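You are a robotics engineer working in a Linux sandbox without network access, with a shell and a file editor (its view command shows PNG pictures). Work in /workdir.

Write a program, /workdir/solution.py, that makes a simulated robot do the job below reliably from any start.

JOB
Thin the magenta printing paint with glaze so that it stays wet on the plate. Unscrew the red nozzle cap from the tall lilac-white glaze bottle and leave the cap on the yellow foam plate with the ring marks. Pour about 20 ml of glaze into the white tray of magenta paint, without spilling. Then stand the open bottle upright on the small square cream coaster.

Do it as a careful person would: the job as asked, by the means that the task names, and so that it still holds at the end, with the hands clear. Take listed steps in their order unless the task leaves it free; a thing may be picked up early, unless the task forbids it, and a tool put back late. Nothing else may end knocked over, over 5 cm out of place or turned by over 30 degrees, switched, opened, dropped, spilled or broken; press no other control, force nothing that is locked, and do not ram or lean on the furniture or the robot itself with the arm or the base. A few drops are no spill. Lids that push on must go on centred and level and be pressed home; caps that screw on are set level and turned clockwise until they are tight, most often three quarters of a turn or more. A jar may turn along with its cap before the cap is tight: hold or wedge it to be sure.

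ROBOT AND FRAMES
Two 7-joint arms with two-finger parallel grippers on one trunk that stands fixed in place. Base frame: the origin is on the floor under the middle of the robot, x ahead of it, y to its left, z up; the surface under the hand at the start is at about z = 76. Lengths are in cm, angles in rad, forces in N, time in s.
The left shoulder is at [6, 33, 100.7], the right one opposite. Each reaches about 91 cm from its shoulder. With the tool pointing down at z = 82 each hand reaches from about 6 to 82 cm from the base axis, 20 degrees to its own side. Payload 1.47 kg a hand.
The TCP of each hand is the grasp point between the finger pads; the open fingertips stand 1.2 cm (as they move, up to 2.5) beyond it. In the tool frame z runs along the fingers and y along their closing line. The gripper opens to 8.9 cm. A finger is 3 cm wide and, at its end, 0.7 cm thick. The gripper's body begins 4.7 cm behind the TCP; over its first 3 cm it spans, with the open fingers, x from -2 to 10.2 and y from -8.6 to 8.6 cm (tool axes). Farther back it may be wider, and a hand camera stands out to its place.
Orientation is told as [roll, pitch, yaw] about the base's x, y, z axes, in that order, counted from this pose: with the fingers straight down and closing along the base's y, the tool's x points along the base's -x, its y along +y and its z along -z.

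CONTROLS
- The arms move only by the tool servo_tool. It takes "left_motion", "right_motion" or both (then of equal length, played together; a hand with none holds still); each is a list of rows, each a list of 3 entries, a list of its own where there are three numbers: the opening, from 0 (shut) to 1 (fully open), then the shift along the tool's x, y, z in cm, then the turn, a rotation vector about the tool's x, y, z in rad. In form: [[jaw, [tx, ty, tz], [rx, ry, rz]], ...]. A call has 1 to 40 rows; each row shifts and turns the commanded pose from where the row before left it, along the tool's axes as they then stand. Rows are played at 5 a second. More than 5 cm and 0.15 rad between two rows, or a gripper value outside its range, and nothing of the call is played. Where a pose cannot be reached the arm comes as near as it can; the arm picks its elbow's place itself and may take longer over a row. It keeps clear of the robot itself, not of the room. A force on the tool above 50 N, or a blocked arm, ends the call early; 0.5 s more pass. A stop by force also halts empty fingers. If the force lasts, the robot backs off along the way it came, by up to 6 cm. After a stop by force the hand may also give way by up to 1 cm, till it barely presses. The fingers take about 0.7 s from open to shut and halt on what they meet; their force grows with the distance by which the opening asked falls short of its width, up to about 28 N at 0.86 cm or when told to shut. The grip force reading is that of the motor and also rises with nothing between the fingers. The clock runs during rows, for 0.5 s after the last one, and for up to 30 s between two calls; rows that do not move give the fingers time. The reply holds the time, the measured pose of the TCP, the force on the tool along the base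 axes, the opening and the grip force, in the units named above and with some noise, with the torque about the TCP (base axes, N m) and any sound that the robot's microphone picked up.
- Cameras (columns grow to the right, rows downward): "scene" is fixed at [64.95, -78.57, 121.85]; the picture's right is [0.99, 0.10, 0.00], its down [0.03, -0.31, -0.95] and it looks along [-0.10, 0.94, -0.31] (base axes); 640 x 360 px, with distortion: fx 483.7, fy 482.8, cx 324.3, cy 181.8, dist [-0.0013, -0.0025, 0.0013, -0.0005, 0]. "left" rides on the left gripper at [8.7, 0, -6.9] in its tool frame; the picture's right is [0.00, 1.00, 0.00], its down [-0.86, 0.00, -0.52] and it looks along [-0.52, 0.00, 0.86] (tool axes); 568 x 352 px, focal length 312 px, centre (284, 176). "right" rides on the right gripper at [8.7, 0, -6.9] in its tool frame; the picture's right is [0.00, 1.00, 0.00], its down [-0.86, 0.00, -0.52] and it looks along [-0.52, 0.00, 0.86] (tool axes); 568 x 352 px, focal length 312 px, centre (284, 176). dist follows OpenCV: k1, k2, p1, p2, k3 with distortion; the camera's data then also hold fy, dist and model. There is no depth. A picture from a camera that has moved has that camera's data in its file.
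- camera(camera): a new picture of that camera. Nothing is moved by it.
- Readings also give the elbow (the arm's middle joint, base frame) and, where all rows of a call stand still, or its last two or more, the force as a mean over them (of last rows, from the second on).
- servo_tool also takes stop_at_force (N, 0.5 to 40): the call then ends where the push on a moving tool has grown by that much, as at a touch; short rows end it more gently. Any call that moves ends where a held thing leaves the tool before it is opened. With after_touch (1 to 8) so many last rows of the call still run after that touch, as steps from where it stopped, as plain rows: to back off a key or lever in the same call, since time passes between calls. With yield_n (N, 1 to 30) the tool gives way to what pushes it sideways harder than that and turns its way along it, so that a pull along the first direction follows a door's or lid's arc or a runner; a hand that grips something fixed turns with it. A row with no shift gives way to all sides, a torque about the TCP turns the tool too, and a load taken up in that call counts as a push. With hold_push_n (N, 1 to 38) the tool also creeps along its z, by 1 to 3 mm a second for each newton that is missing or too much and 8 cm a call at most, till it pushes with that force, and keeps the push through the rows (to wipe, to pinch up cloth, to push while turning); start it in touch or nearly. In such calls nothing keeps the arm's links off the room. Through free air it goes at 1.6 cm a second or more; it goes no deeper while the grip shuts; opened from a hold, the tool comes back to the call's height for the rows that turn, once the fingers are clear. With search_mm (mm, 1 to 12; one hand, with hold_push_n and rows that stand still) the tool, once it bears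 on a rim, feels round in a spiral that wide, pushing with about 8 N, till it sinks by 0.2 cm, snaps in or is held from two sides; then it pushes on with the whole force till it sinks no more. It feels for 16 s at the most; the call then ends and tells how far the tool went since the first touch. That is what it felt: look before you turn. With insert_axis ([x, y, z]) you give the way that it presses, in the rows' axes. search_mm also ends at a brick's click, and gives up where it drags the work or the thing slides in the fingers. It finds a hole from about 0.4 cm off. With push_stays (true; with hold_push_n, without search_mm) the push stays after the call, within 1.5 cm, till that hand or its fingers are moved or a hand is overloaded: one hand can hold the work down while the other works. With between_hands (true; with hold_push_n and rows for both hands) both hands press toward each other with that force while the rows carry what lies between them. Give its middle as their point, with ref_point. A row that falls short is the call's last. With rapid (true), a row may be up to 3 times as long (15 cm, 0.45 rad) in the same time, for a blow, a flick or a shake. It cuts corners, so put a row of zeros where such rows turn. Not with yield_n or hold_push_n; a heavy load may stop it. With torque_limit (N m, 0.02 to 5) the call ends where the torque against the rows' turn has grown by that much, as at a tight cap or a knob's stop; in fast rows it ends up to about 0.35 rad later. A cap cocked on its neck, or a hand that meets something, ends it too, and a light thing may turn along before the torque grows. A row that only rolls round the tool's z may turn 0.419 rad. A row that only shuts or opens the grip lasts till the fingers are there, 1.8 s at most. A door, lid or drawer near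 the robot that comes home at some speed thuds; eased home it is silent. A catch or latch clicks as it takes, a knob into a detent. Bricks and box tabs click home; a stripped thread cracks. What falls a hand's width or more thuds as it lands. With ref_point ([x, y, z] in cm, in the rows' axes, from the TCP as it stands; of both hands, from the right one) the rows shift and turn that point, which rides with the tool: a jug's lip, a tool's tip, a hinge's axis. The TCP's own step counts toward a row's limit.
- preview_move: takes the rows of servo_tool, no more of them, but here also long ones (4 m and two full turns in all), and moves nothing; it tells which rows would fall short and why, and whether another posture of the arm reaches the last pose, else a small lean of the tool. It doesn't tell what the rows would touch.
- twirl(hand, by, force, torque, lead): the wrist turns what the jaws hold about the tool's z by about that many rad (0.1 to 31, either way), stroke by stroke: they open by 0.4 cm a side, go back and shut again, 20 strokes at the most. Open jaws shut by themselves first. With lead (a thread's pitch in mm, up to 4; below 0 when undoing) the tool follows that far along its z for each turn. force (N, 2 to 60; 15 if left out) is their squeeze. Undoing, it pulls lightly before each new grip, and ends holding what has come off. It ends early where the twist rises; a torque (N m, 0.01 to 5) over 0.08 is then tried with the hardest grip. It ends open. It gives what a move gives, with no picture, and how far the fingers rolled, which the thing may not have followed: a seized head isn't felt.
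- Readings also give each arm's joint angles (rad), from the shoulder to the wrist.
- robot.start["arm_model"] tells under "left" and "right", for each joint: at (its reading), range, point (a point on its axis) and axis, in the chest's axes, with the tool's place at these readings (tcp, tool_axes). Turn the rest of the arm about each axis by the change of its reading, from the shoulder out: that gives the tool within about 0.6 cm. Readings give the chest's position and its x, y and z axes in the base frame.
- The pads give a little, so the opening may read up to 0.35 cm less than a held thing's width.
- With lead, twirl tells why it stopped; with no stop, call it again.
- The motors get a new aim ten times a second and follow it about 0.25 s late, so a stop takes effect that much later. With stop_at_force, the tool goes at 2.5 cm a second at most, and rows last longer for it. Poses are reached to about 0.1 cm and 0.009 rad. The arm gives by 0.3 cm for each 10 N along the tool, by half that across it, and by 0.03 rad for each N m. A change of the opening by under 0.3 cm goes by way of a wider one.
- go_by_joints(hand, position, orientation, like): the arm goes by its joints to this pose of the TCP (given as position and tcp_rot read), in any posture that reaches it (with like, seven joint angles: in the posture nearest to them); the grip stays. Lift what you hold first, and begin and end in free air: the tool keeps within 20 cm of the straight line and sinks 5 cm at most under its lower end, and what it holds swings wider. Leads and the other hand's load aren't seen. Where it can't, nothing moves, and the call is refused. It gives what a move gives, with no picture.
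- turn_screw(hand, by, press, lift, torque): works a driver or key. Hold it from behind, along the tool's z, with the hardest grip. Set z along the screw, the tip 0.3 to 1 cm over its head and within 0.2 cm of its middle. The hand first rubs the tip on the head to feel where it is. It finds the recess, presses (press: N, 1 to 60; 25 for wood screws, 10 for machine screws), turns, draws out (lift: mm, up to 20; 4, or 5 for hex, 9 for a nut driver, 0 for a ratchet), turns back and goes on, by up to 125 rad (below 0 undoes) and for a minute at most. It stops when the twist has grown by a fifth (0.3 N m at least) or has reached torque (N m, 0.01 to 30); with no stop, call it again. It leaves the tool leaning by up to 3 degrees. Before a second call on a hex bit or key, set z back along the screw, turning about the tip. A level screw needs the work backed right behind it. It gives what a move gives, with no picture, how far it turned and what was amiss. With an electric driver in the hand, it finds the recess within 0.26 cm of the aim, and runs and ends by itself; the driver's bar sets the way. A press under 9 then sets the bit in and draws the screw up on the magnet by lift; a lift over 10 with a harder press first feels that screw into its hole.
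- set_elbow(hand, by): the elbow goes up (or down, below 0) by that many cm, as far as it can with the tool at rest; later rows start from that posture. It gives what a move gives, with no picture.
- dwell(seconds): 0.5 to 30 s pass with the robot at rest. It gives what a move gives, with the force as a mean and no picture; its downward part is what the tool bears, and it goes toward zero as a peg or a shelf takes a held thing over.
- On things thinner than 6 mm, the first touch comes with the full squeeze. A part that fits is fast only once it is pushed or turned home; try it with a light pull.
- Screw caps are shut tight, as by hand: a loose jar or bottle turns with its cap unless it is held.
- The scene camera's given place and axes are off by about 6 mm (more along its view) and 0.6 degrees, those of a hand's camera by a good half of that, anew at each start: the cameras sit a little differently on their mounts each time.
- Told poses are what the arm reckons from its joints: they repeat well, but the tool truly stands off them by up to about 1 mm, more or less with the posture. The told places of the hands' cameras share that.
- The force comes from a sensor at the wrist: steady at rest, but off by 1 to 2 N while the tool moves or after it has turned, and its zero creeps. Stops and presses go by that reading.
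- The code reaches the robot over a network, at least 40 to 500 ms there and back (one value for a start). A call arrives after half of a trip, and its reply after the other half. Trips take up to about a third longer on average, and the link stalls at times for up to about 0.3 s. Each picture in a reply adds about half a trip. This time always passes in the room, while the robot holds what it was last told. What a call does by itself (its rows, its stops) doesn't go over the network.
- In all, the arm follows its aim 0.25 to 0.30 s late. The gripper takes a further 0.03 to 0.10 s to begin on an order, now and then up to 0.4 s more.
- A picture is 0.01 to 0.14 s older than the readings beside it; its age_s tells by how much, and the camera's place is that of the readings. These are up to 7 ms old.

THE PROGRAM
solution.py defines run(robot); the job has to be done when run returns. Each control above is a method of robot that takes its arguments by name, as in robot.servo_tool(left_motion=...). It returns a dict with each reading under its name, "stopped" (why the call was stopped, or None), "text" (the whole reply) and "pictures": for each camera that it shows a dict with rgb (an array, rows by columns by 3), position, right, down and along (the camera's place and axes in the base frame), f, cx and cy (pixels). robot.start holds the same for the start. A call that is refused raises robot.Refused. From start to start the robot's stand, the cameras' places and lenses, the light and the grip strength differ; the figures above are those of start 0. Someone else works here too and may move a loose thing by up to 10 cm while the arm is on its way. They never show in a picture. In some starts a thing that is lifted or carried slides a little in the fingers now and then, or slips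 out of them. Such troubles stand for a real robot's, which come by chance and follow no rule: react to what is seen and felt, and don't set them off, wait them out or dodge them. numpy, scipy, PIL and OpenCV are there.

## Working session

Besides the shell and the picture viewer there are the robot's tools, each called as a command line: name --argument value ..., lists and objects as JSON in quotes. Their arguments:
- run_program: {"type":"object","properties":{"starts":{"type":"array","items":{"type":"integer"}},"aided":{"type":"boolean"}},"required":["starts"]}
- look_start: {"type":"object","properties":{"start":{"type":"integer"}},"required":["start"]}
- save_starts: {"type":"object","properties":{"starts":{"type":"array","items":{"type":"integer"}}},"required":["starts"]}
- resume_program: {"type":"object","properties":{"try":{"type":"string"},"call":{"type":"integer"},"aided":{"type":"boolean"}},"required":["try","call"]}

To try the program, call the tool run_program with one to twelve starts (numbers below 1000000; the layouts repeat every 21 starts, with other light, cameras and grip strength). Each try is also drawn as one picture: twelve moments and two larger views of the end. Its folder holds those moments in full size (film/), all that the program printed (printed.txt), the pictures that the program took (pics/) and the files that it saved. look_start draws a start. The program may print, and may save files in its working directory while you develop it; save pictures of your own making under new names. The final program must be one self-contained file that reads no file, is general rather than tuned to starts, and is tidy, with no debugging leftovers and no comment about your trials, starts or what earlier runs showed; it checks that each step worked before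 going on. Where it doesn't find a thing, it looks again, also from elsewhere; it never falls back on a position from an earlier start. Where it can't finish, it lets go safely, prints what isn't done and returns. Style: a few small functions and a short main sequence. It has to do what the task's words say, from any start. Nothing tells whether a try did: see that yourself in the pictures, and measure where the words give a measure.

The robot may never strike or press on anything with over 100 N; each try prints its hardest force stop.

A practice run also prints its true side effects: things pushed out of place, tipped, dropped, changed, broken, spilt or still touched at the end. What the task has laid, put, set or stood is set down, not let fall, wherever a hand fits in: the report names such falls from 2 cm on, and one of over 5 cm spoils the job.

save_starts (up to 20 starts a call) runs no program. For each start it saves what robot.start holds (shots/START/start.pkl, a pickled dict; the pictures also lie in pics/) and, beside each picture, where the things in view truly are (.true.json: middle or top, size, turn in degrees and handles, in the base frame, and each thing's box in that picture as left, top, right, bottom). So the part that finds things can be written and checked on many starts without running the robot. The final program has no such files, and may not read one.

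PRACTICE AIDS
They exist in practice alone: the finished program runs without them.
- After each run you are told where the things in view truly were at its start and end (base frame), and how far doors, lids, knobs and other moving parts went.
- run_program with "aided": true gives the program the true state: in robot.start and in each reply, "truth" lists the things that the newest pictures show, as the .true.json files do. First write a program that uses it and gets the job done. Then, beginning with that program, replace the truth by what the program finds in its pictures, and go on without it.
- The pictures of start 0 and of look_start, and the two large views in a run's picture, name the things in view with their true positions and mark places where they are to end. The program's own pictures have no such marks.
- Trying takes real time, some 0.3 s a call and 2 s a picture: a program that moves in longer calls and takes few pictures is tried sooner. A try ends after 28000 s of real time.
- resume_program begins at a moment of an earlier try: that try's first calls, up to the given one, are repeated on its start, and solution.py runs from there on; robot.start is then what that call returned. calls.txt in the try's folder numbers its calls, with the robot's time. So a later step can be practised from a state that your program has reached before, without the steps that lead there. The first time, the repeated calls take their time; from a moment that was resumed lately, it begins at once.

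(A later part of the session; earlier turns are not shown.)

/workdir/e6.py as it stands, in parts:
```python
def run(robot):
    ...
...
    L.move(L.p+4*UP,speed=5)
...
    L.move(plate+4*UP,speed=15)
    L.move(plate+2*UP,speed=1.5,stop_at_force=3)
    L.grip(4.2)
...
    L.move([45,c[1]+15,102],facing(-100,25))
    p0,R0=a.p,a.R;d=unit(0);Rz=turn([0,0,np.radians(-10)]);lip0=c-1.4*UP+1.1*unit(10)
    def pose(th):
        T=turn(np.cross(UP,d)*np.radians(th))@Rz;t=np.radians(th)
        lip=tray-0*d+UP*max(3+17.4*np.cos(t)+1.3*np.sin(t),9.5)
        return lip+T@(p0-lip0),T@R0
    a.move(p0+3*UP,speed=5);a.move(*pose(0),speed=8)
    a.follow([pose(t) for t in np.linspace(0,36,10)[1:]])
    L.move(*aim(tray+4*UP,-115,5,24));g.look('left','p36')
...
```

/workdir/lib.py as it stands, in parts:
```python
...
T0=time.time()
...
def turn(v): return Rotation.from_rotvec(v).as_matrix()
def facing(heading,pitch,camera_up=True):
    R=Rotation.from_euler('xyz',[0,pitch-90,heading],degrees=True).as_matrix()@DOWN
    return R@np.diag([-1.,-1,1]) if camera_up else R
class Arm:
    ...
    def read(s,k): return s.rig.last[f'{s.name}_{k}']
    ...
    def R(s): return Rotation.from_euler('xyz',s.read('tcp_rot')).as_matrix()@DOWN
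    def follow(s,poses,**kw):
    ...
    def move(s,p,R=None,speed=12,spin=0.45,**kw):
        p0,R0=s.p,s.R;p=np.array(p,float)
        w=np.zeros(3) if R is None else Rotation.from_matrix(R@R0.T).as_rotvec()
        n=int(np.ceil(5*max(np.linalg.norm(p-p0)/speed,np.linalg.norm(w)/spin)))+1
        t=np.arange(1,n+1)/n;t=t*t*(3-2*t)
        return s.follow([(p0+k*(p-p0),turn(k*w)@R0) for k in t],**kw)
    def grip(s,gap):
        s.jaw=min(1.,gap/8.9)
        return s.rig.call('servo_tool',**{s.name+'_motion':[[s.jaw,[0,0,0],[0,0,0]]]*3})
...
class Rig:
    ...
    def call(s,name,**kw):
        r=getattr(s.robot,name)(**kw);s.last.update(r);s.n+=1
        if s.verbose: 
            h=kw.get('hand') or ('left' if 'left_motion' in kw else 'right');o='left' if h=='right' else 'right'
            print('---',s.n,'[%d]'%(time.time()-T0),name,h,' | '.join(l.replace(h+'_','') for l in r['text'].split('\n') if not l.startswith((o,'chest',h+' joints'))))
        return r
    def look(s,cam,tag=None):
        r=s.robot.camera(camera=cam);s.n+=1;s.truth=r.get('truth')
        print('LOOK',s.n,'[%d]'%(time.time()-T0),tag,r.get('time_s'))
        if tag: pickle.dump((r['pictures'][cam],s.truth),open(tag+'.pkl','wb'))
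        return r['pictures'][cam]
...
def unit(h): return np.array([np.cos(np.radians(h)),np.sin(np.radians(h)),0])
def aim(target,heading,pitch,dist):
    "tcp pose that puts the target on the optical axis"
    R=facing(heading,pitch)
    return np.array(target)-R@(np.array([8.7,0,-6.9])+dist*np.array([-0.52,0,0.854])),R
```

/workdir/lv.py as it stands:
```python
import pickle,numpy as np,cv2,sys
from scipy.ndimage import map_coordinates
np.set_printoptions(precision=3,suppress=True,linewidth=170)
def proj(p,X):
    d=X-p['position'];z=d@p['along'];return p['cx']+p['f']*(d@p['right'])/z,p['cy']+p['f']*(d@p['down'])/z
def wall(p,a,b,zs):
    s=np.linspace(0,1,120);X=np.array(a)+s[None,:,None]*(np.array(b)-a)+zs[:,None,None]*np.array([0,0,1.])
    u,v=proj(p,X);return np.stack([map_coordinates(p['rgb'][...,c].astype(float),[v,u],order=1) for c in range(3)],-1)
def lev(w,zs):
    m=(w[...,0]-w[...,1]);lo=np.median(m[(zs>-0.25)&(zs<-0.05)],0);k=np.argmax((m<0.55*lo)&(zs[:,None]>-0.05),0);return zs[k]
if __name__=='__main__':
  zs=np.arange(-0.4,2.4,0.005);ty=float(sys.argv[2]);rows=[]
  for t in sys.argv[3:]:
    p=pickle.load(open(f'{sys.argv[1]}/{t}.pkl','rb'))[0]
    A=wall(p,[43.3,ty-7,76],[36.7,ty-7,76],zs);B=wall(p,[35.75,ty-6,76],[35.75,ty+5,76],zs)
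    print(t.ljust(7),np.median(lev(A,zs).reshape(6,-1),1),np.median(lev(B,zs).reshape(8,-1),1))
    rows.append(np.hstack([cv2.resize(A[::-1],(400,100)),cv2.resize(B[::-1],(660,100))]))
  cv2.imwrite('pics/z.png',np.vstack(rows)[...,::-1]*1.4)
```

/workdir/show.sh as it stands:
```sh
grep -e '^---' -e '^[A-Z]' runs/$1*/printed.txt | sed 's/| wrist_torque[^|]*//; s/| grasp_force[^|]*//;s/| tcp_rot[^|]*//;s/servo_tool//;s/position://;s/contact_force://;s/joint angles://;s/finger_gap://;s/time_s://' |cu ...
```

View /workdir/pics/m.png

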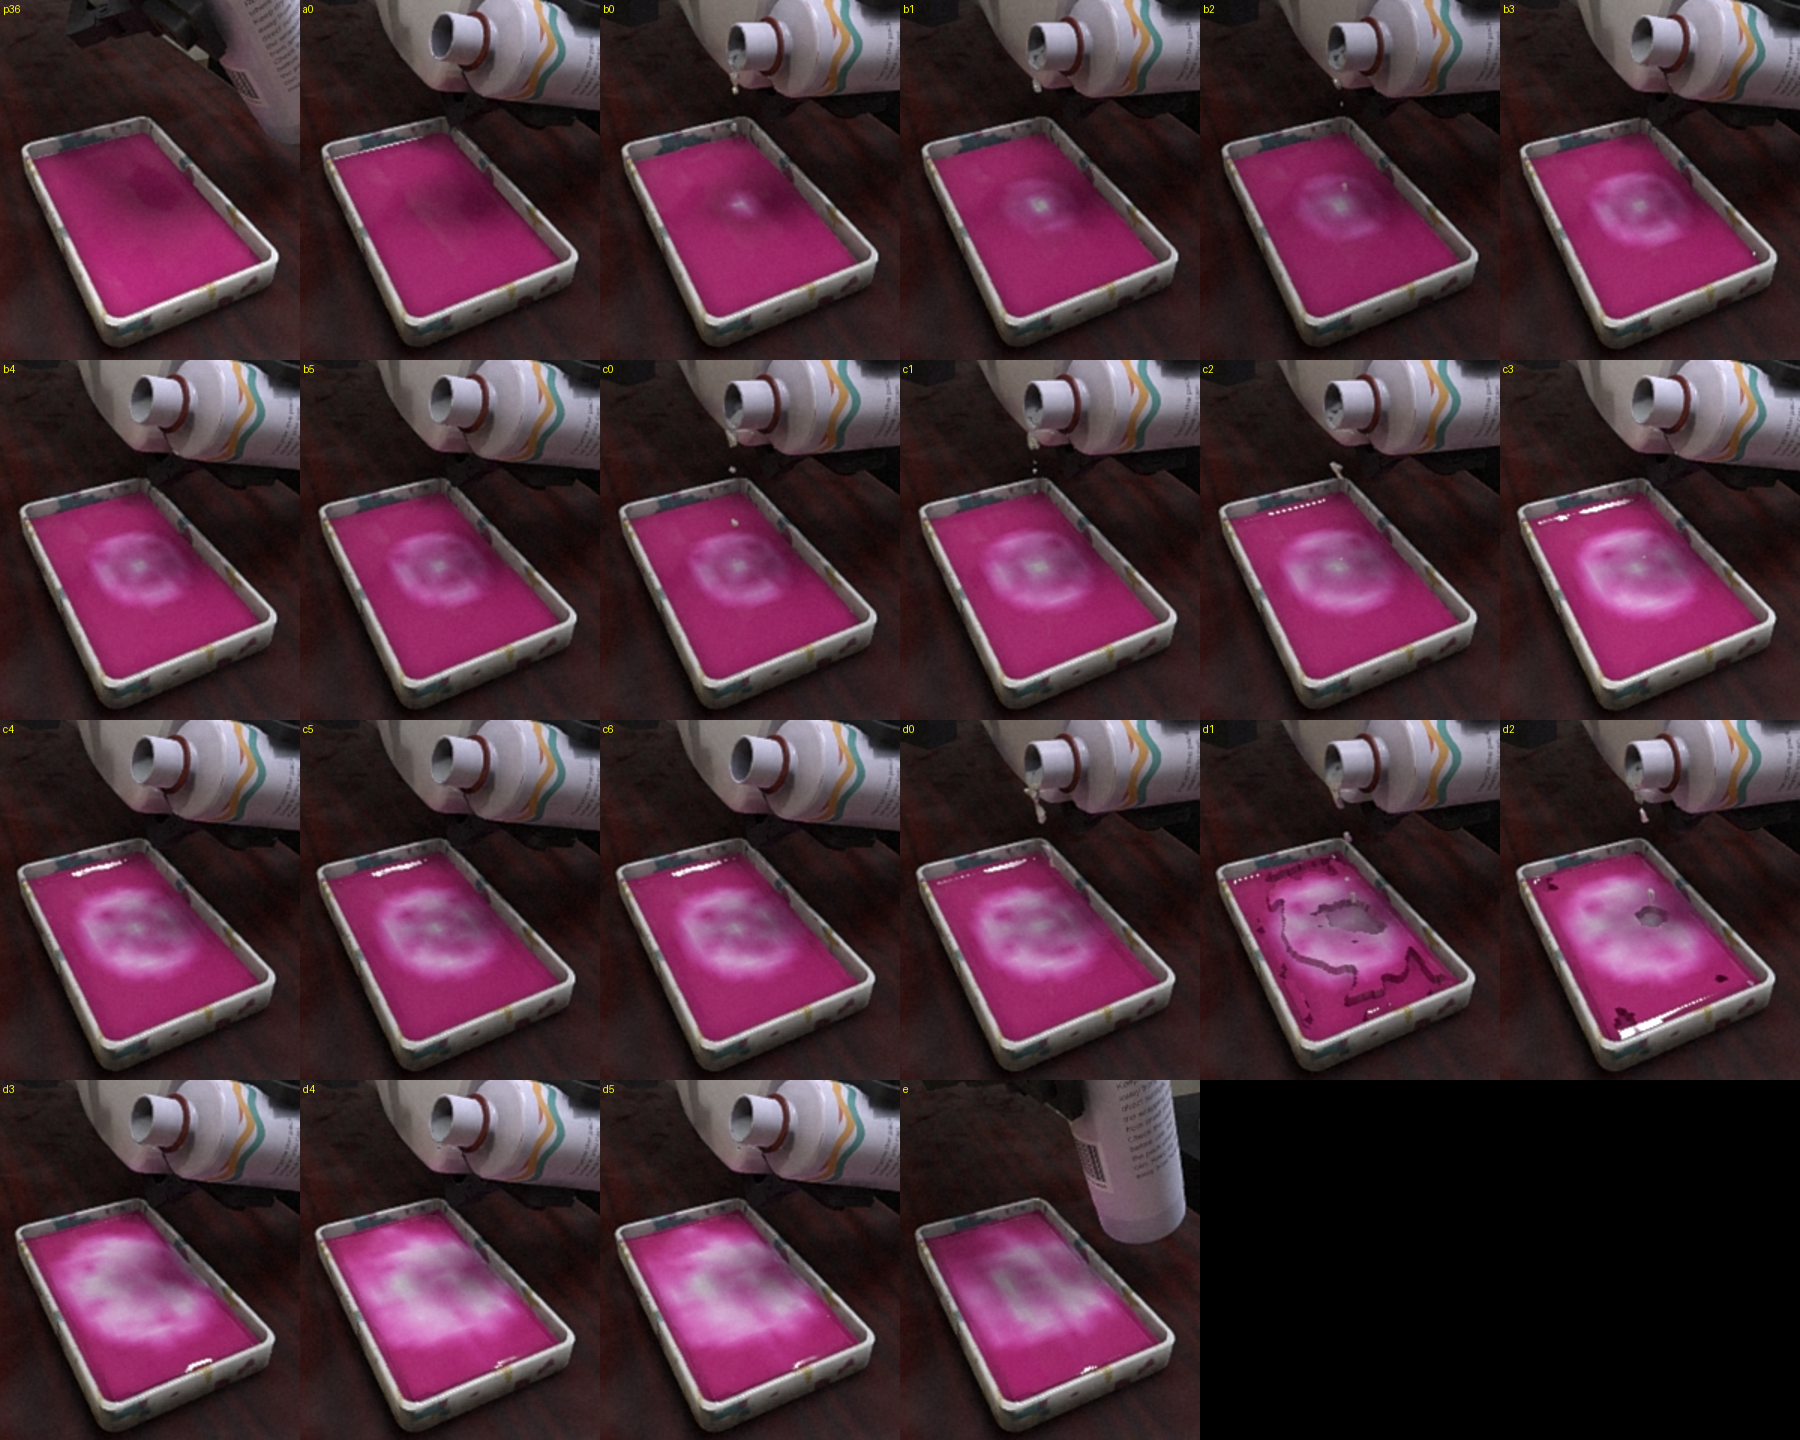

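```bash
cd /workdir; python3 - <<'E'
import pickle,numpy as np
from PIL import Image
p=pickle.load(open('runs/007_start4/into.pkl','rb'))[0]
print(p['rgb'][170:186:3,280:296:3,1])
a=Image.fromarray(np.clip(p['rgb']*2.5,0,255).astype('uint8')).crop((247,138,327,218)).resize((800,800),Image.BICUBIC)
b=Image.open('runs/003_start5/pics/008_right.png').crop((230,200,330,300)).resize((800,800),Image.LANCZOS)
W=Image.new('RGB',(1600,800));W.paste(a,(0,0));W.paste(b,(800,0));W.save('pics/z.png')
E
```

```text
[[ 46  41  28  23  24  16]
 [ 66  56  37  23  24  21]
 [ 87  68  42  22  23  21]
 [100  75  52  30  23  20]
 [100  78  52  30  24  24]
 [100  84  60  33  30  26]]
```

View /workdir/pics/z.png

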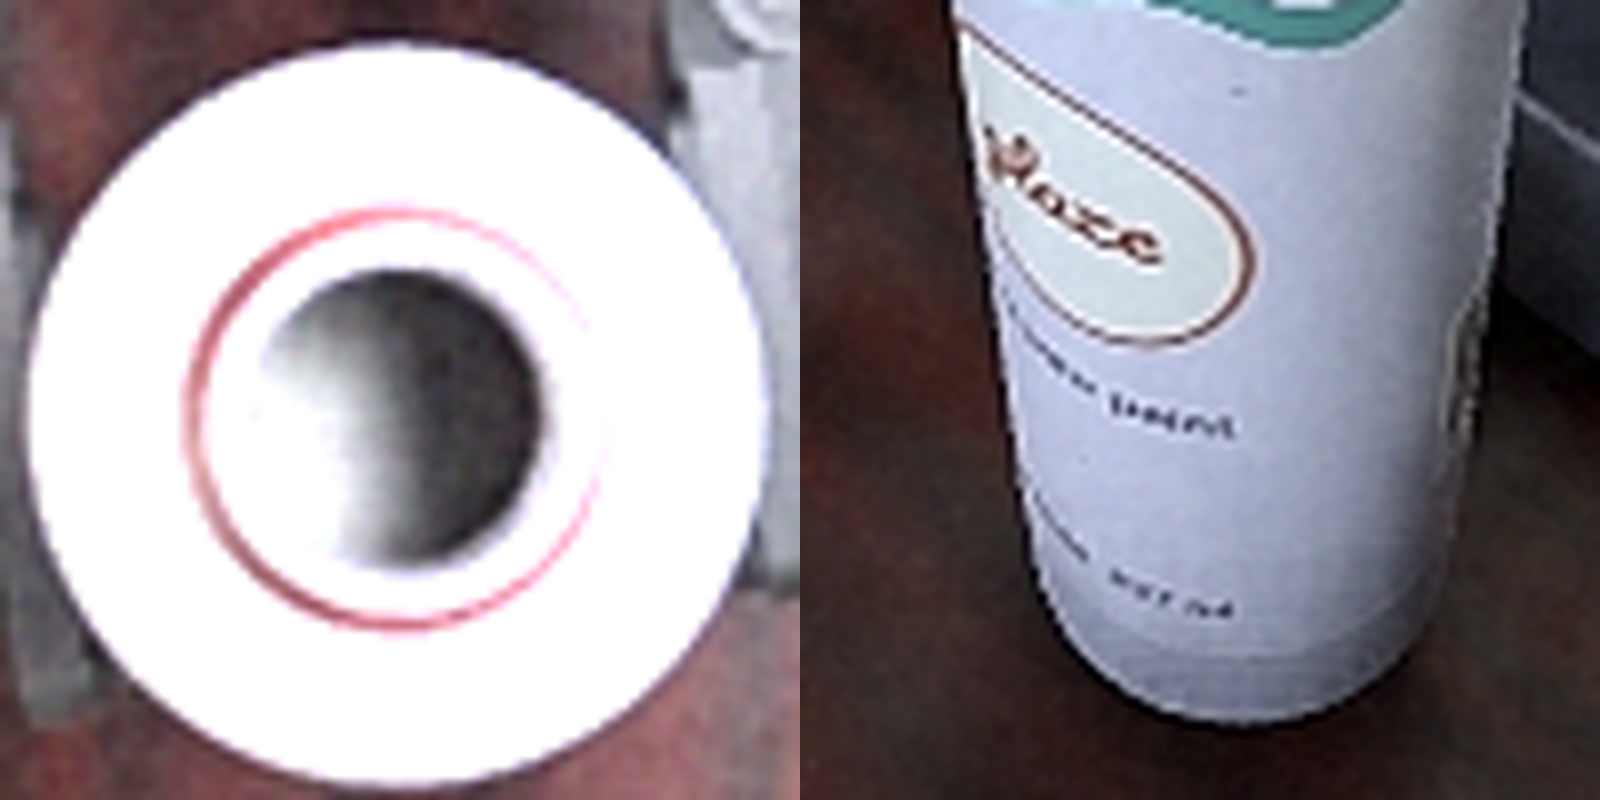

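```bash
cd /workdir; cat > pa.py <<'E'
import pickle,numpy as np,cv2,sys
from lv import proj,map_coordinates
def top(p,cx,cy):
    xs,ys=np.meshgrid(np.arange(-4.2,4.25,0.05),np.arange(-7,7.01,0.05));X=np.stack([xs+cx,ys+cy,0*xs+76.4],-1)
    u,v=proj(p,X);return np.stack([map_coordinates(p['rgb'][...,c].astype(float),[v,u],order=1) for c in range(3)],-1)
ims=[]
for r,T in (('007_start4','p78 p80 p82 p84 p86 after'),('008_start4','a0 b0 b1 b2 b3 b5 c1 c2 c3 c6 d0 d1 d2 d3 d5 e')):
    for t in T.split():
        p=pickle.load(open(f'runs/{r}/{t}.pkl','rb'))[0];w=top(p,40,-18);q=w[...,1]/(w[...,0]+1)
        if t in('p78','a0'):
            m=cv2.erode((q<0.35).astype('uint8'),np.ones((7,7)))>0;q0=np.median(q[m]);print('area',m.sum()/400,q0)
        f=np.clip((q-q0)/(1-q0),0,1)*m
        print(r,t.ljust(5),[round((f>k).sum()/400,1) for k in(.08,.15,.25,.5)],'int %.1f'%(np.clip((f-.05)/.5,0,1).sum()/400))
        ims.append(cv2.applyColorMap((f*255).astype('uint8'),cv2.COLORMAP_TURBO))
cv2.imwrite('pics/z.png',np.vstack([np.hstack(ims[:11]),np.hstack(ims[11:22])]))
E
python3 pa.py | sed 's/np.float64//g'
```

```text
area 93.04 0.2586028753611768
007_start4 p78   [(1.7), (0.0), (0.0), (0.0)] int 0.3
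007_start4 p80   [(5.5), (1.7), (0.7), (0.1)] int 1.4
007_start4 p82   [(7.6), (3.8), (2.4), (1.2)] int 3.0
007_start4 p84   [(20.8), (15.8), (10.5), (4.1)] int 10.1
007_start4 p86   [(36.7), (30.6), (24.6), (10.4)] int 21.8
007_start4 after [(44.4), (39.8), (33.2), (14.5)] int 29.4
area 91.4275 0.2526476022386545
008_start4 a0    [(2.1), (0.0), (0.0), (0.0)] int 0.3
008_start4 b0    [(6.5), (2.6), (1.3), (0.3)] int 1.9
008_start4 b1    [(12.4), (6.5), (2.4), (1.0)] int 3.8
008_start4 b2    [(17.3), (11.8), (4.7), (1.3)] int 6.1
008_start4 b3    [(25.9), (19.1), (11.8), (0.7)] int 10.0
008_start4 b5    [(26.0), (19.6), (11.8), (0.7)] int 10.1
008_start4 c1    [(31.3), (26.3), (18.9), (2.2)] int 15.2
008_start4 c2    [(35.8), (31.0), (24.5), (3.9)] int 19.3
008_start4 c3    [(44.2), (37.5), (31.3), (8.8)] int 25.8
008_start4 c6    [(44.6), (38.1), (30.5), (9.2)] int 25.8
008_start4 d0    [(46.6), (39.9), (32.6), (11.1)] int 28.2
008_start4 d1    [(54.3), (47.0), (39.5), (15.0)] int 34.3
008_start4 d2    [(60.1), (51.6), (42.8), (19.6)] int 38.9
008_start4 d3    [(64.1), (57.6), (49.4), (25.2)] int 44.4
008_start4 d5    [(68.6), (62.3), (52.5), (27.6)] int 48.0
008_start4 e     [(63.5), (54.4), (46.4), (21.0)] int 41.3
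```

View /workdir/pics/z.png

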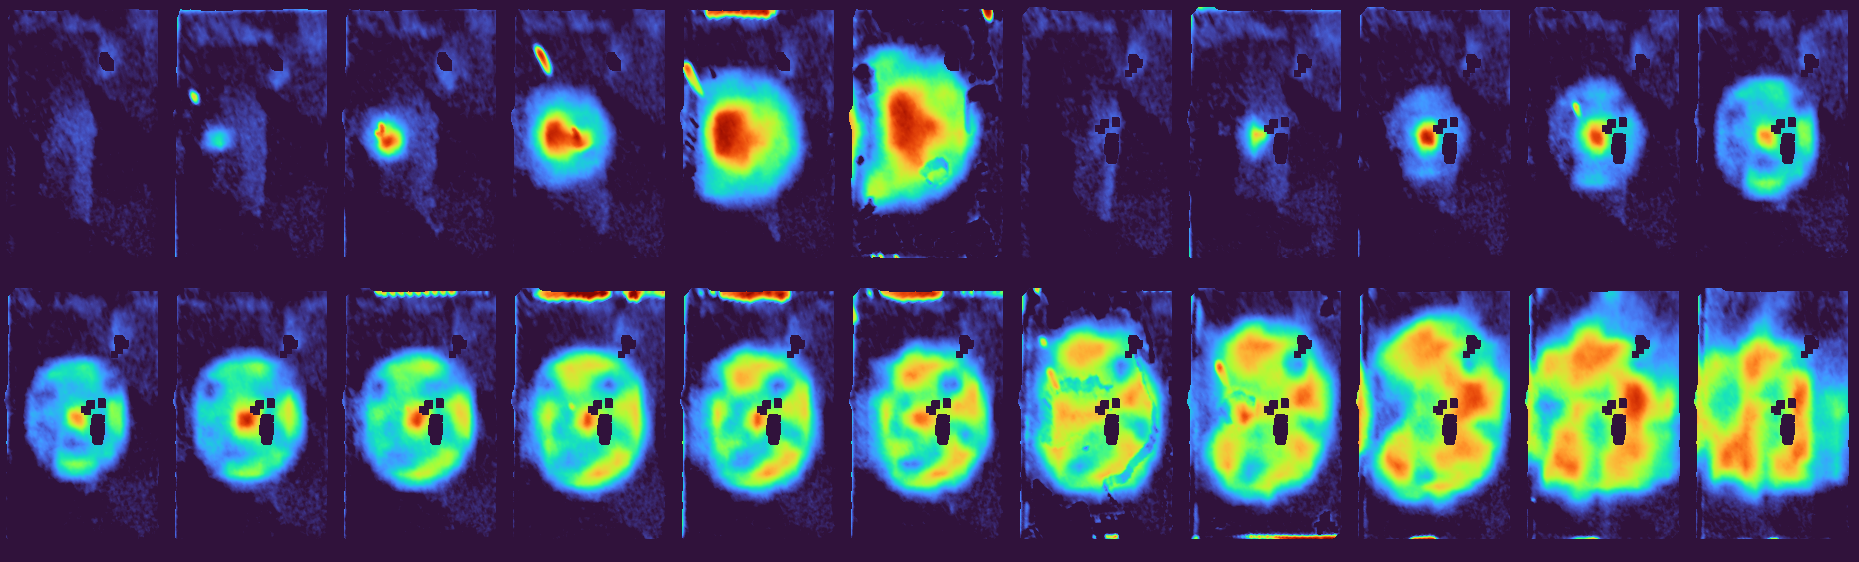

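```bash
cd /workdir; python3 - <<'E'
s=open('e6.py').read()
s=s[:s.index("    L.move([45,c[1]+15,102]")]
s+='''    L.move([46,c[1]+7,102],facing(-90,50))
    def peer(m,tag):
        for off in (14,21,28):
            L.move(*aim(m,-90,59-off,10.5),speed=8);g.look('left',tag+str(off))
    def weigh(tag,n):
        g.verbose=False;F=[]
        for i in range(n):
            r=g.call('dwell',seconds=1.0);F.append([r['time_s']]+r['right_mean force']+r['left_mean force']+r['right_contact_force']+r['left_contact_force'])
        g.verbose=True;np.save(tag+'.npy',F);print('WEIGH',tag,np.mean(F,0)[:7],np.std(F,0)[1:7],time.time()-T0)
    peer(c-1.4*UP,'in')
    L.move([45,c[1]+15,102],facing(-100,25))
    p0,R0=a.p,a.R;d=unit(0);Rz=turn([0,0,np.radians(-10)]);lip0=c-1.4*UP+1.1*unit(10)
    def pose(th):
        T=turn(np.cross(UP,d)*np.radians(th))@Rz;t=np.radians(th)
        p=tray+T@(p0-lip0);p[2]=76+max(3+10.5*np.cos(t)+2.4*np.sin(t),10.3)
        return p,T@R0
    a.grip(6);weigh('w0',12);a.grip(0)
    a.move(p0+1*UP,speed=5);weigh('w1',20)
    a.move(p0+3*UP,speed=5);a.move(*pose(0),speed=8)
    L.move(*aim(tray+4*UP,-115,5,24))
    ax=R0.T@UP
    def tilt(t0,t1,n):
        a.follow([pose(t) for t in np.linspace(t0,t1,n+1)[1:]]);print('TILT',t1,np.degrees(np.arccos((a.R@ax)[2])))
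    xs,ys=np.meshgrid(np.arange(-3.8,3.85,0.1),np.arange(-5.5,5.51,0.1));X=np.stack([xs,ys,0*xs+.4],-1)+tray
    def pale(tag):
        p=g.look('left',tag);D=X-p['position'];z=D@p['along']
        w=cv2.remap(p['rgb'].astype('f4'),(p['cx']+p['f']*(D@p['right'])/z).astype('f4'),(p['cy']+p['f']*(D@p['down'])/z).astype('f4'),cv2.INTER_LINEAR)
        return w[...,1]/(w[...,0]+1)
    tilt(0,75,18);q=pale('a0');q0=np.median(q);m=cv2.erode((q<q0+0.2).astype('u1'),np.ones((3,3)))>0
    th=75
    for i in range(12):
        t1=min(th+2,83);tilt(th,t1,1);th=t1
        A=((pale('b%d'%i)>q0+0.15*(1-q0))&m).sum()/100;print('AREA',A)
        if A>31: break
    tilt(th,70,2);tilt(70,0,12);print('AREA',((pale('c')>q0+0.15*(1-q0))&m).sum()/100)
    L.move([45,c[1]+15,102],facing(-100,25))
    a.move(p0+3*UP,R0,speed=8);a.move(p0+1*UP,R0,speed=5);weigh('w2',20)
    a.move(p0,R0,speed=3);a.grip(6);weigh('w3',12);a.grip(0)
    peer(c-1.4*UP,'out')
    print(' '*3000)
'''
open('e7.py','w').write(s)
E
cat lib.py e7.py > solution.py; head -14 e7.py
```

```text
def run(robot):
    g=Rig(robot);L,Rr=g.left,g.right;a=Rr
    b=np.array([87.7,-6.7,76]);c=np.array([45,-5.2,94.8])
    tray=np.array([40,b[1]-11.3,76]);plate=np.array([61,b[1]+1,76.7])
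    L.move(L.p+4*UP,speed=5)
    j=L.read('joint angles')[6]-0.8;p,R=L.p,L.R
    L.follow([(p+k*(plate+22*UP-p),R@turn([0,0,j*k])) for k in np.linspace(0,1,18)[1:]])
    L.move(plate+4*UP,speed=15)
    L.move(plate+2*UP,speed=1.5,stop_at_force=3)
    L.grip(4.2)
    L.move(plate+8*UP);L.move(plate+25*UP+[-1,8,0],speed=15);L.jaw=1;pass
    L.move([46,c[1]+7,102],facing(-90,50))
    def peer(m,tag):
        for off in (14,21,28):
```

resume_program --try "005_start4" --call 17

```text
start 4: the program ran to its end; ended at 265 s after 118 calls; force stops 0; side effects: glaze bottle is still touched; picture: runs/009_start4/film.png
truly, at the start (base frame, cm): glaze bottle middle [87.7, -6.7, 84.7], turned -86.0 degrees; paint tray middle [40.0, -18.0, 77.0], turned -90.0 degrees; blank pulpboard coaster middle [40.0, 5.0, 76.1], turned -90.0 degrees; gel printing plate middle [61.7, 19.5, 76.6], turned -90.0 degrees; paint tray middle [55.5, -33.5, 77.0], turned -88.0 degrees; craft foam plate middle [58.6, -11.2, 76.3], turned -90.0 degrees
truly, at the end (base frame, cm): glaze bottle middle [45.0, -5.2, 84.7], turned -26.0 degrees; paint tray middle [40.0, -18.0, 77.0], turned -90.0 degrees; blank pulpboard coaster middle [40.0, 5.0, 76.1], turned -90.0 degrees; craft foam plate middle [58.6, -11.2, 76.3], turned -90.0 degrees; nozzle cap middle [61.0, -5.8, 78.2], turned -113.0 degrees; gel printing plate middle [61.7, 19.5, 76.6], turned -90.0 degrees; paint tray middle [55.5, -33.5, 77.0], turned -88.0 degrees; tape dispenser middle [85.3, 7.8, 79.1], turned -78.0 degrees
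```

```bash
cd /workdir; sh show.sh 009 150 | grep -v '^---' ; python3 - <<'E'
import pickle,numpy as np
from PIL import Image
np.set_printoptions(precision=2,suppress=True,linewidth=170)
for i in range(4):
    F=np.load(f'runs/009_start4/w{i}.npy');print(F[0,0],F[:,3])
W=Image.new('RGB',(1800,1200))
for j,t in enumerate(('in','out')):
  for i,o in enumerate((14,21,28)):
    p=pickle.load(open(f'runs/009_start4/{t}{o}.pkl','rb'))[0]
    W.paste(Image.fromarray((255*(p['rgb']/255)**0.6).astype('uint8')).crop((247,136,327,216)).resize((600,600),Image.BICUBIC),(i*600,j*600))
W.save('pics/z.png')
E
```

```text
LOOK 10 [100] in14 None
LOOK 12 [104] in21 None
LOOK 14 [108] in28 None
WEIGH w0 [103.2    -0.402   0.218   0.197   0.288   0.221   0.267] [0.033 0.062 0.111 0.059 0.067 0.029] 139.9692325592041
WEIGH w1 [136.22   -0.407   0.263  -2.749   0.121   0.256   0.457] [0.103 0.126 0.117 0.096 0.094 0.063] 212.56048703193665
TILT 75 75.17737602599851
LOOK 55 [301] a0 None
TILT 77 77.24639035484842
LOOK 57 [327] b0 None
AREA 0.0
TILT 79 78.68295810946307
LOOK 59 [355] b1 None
AREA 0.02
TILT 81 80.93048331879362
LOOK 61 [415] b2 None
AREA 2.18
TILT 83 83.11060764298243
LOOK 63 [476] b3 None
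AREA 7.82
TILT 83 83.09351167995843
LOOK 65 [546] b4 None
AREA 16.85
TILT 83 83.09351167995843
LOOK 67 [621] b5 None
AREA 24.35
TILT 83 82.96297280679606
LOOK 69 [687] b6 None
AREA 29.49
TILT 83 82.80071339134103
LOOK 71 [752] b7 None
AREA 32.91
TILT 70 70.17844288001955
TILT 0 0.16557911505918982
LOOK 74 [862] c None
AREA 45.91
WEIGH w2 [212.06   -0.31    0.406  -2.121   0.082   0.279   0.571] [0.099 0.087 0.09  0.118 0.203 0.062] 960.0847449302673
WEIGH w3 [244.867  -0.219   0.331   0.269  -0.042   0.533   0.448] [0.107 0.098 0.107 0.046 0.098 0.043] 1002.8586528301239
LOOK 114 [1015] out14 None
LOOK 116 [1020] out21 None
LOOK 118 [1026] out28 None
93.0 [0.08 0.02 0.05 0.14 0.2  0.34 0.38 0.34 0.24 0.2  0.22 0.15]
118.6 [-2.79 -2.97 -2.87 -2.77 -2.71 -2.74 -2.64 -2.62 -2.54 -2.57 -2.57 -2.69 -2.79 -2.8  -2.91 -2.92 -2.83 -2.74 -2.74 -2.76]
194.5 [-2.21 -2.2  -2.19 -2.18 -2.21 -2.14 -2.08 -2.21 -2.15 -2.22 -2.17 -2.1  -2.11 -2.01 -1.95 -1.93 -1.99 -2.04 -2.18 -2.16]
234.7 [0.31 0.42 0.46 0.39 0.29 0.25 0.29 0.19 0.2  0.17 0.11 0.15]
```

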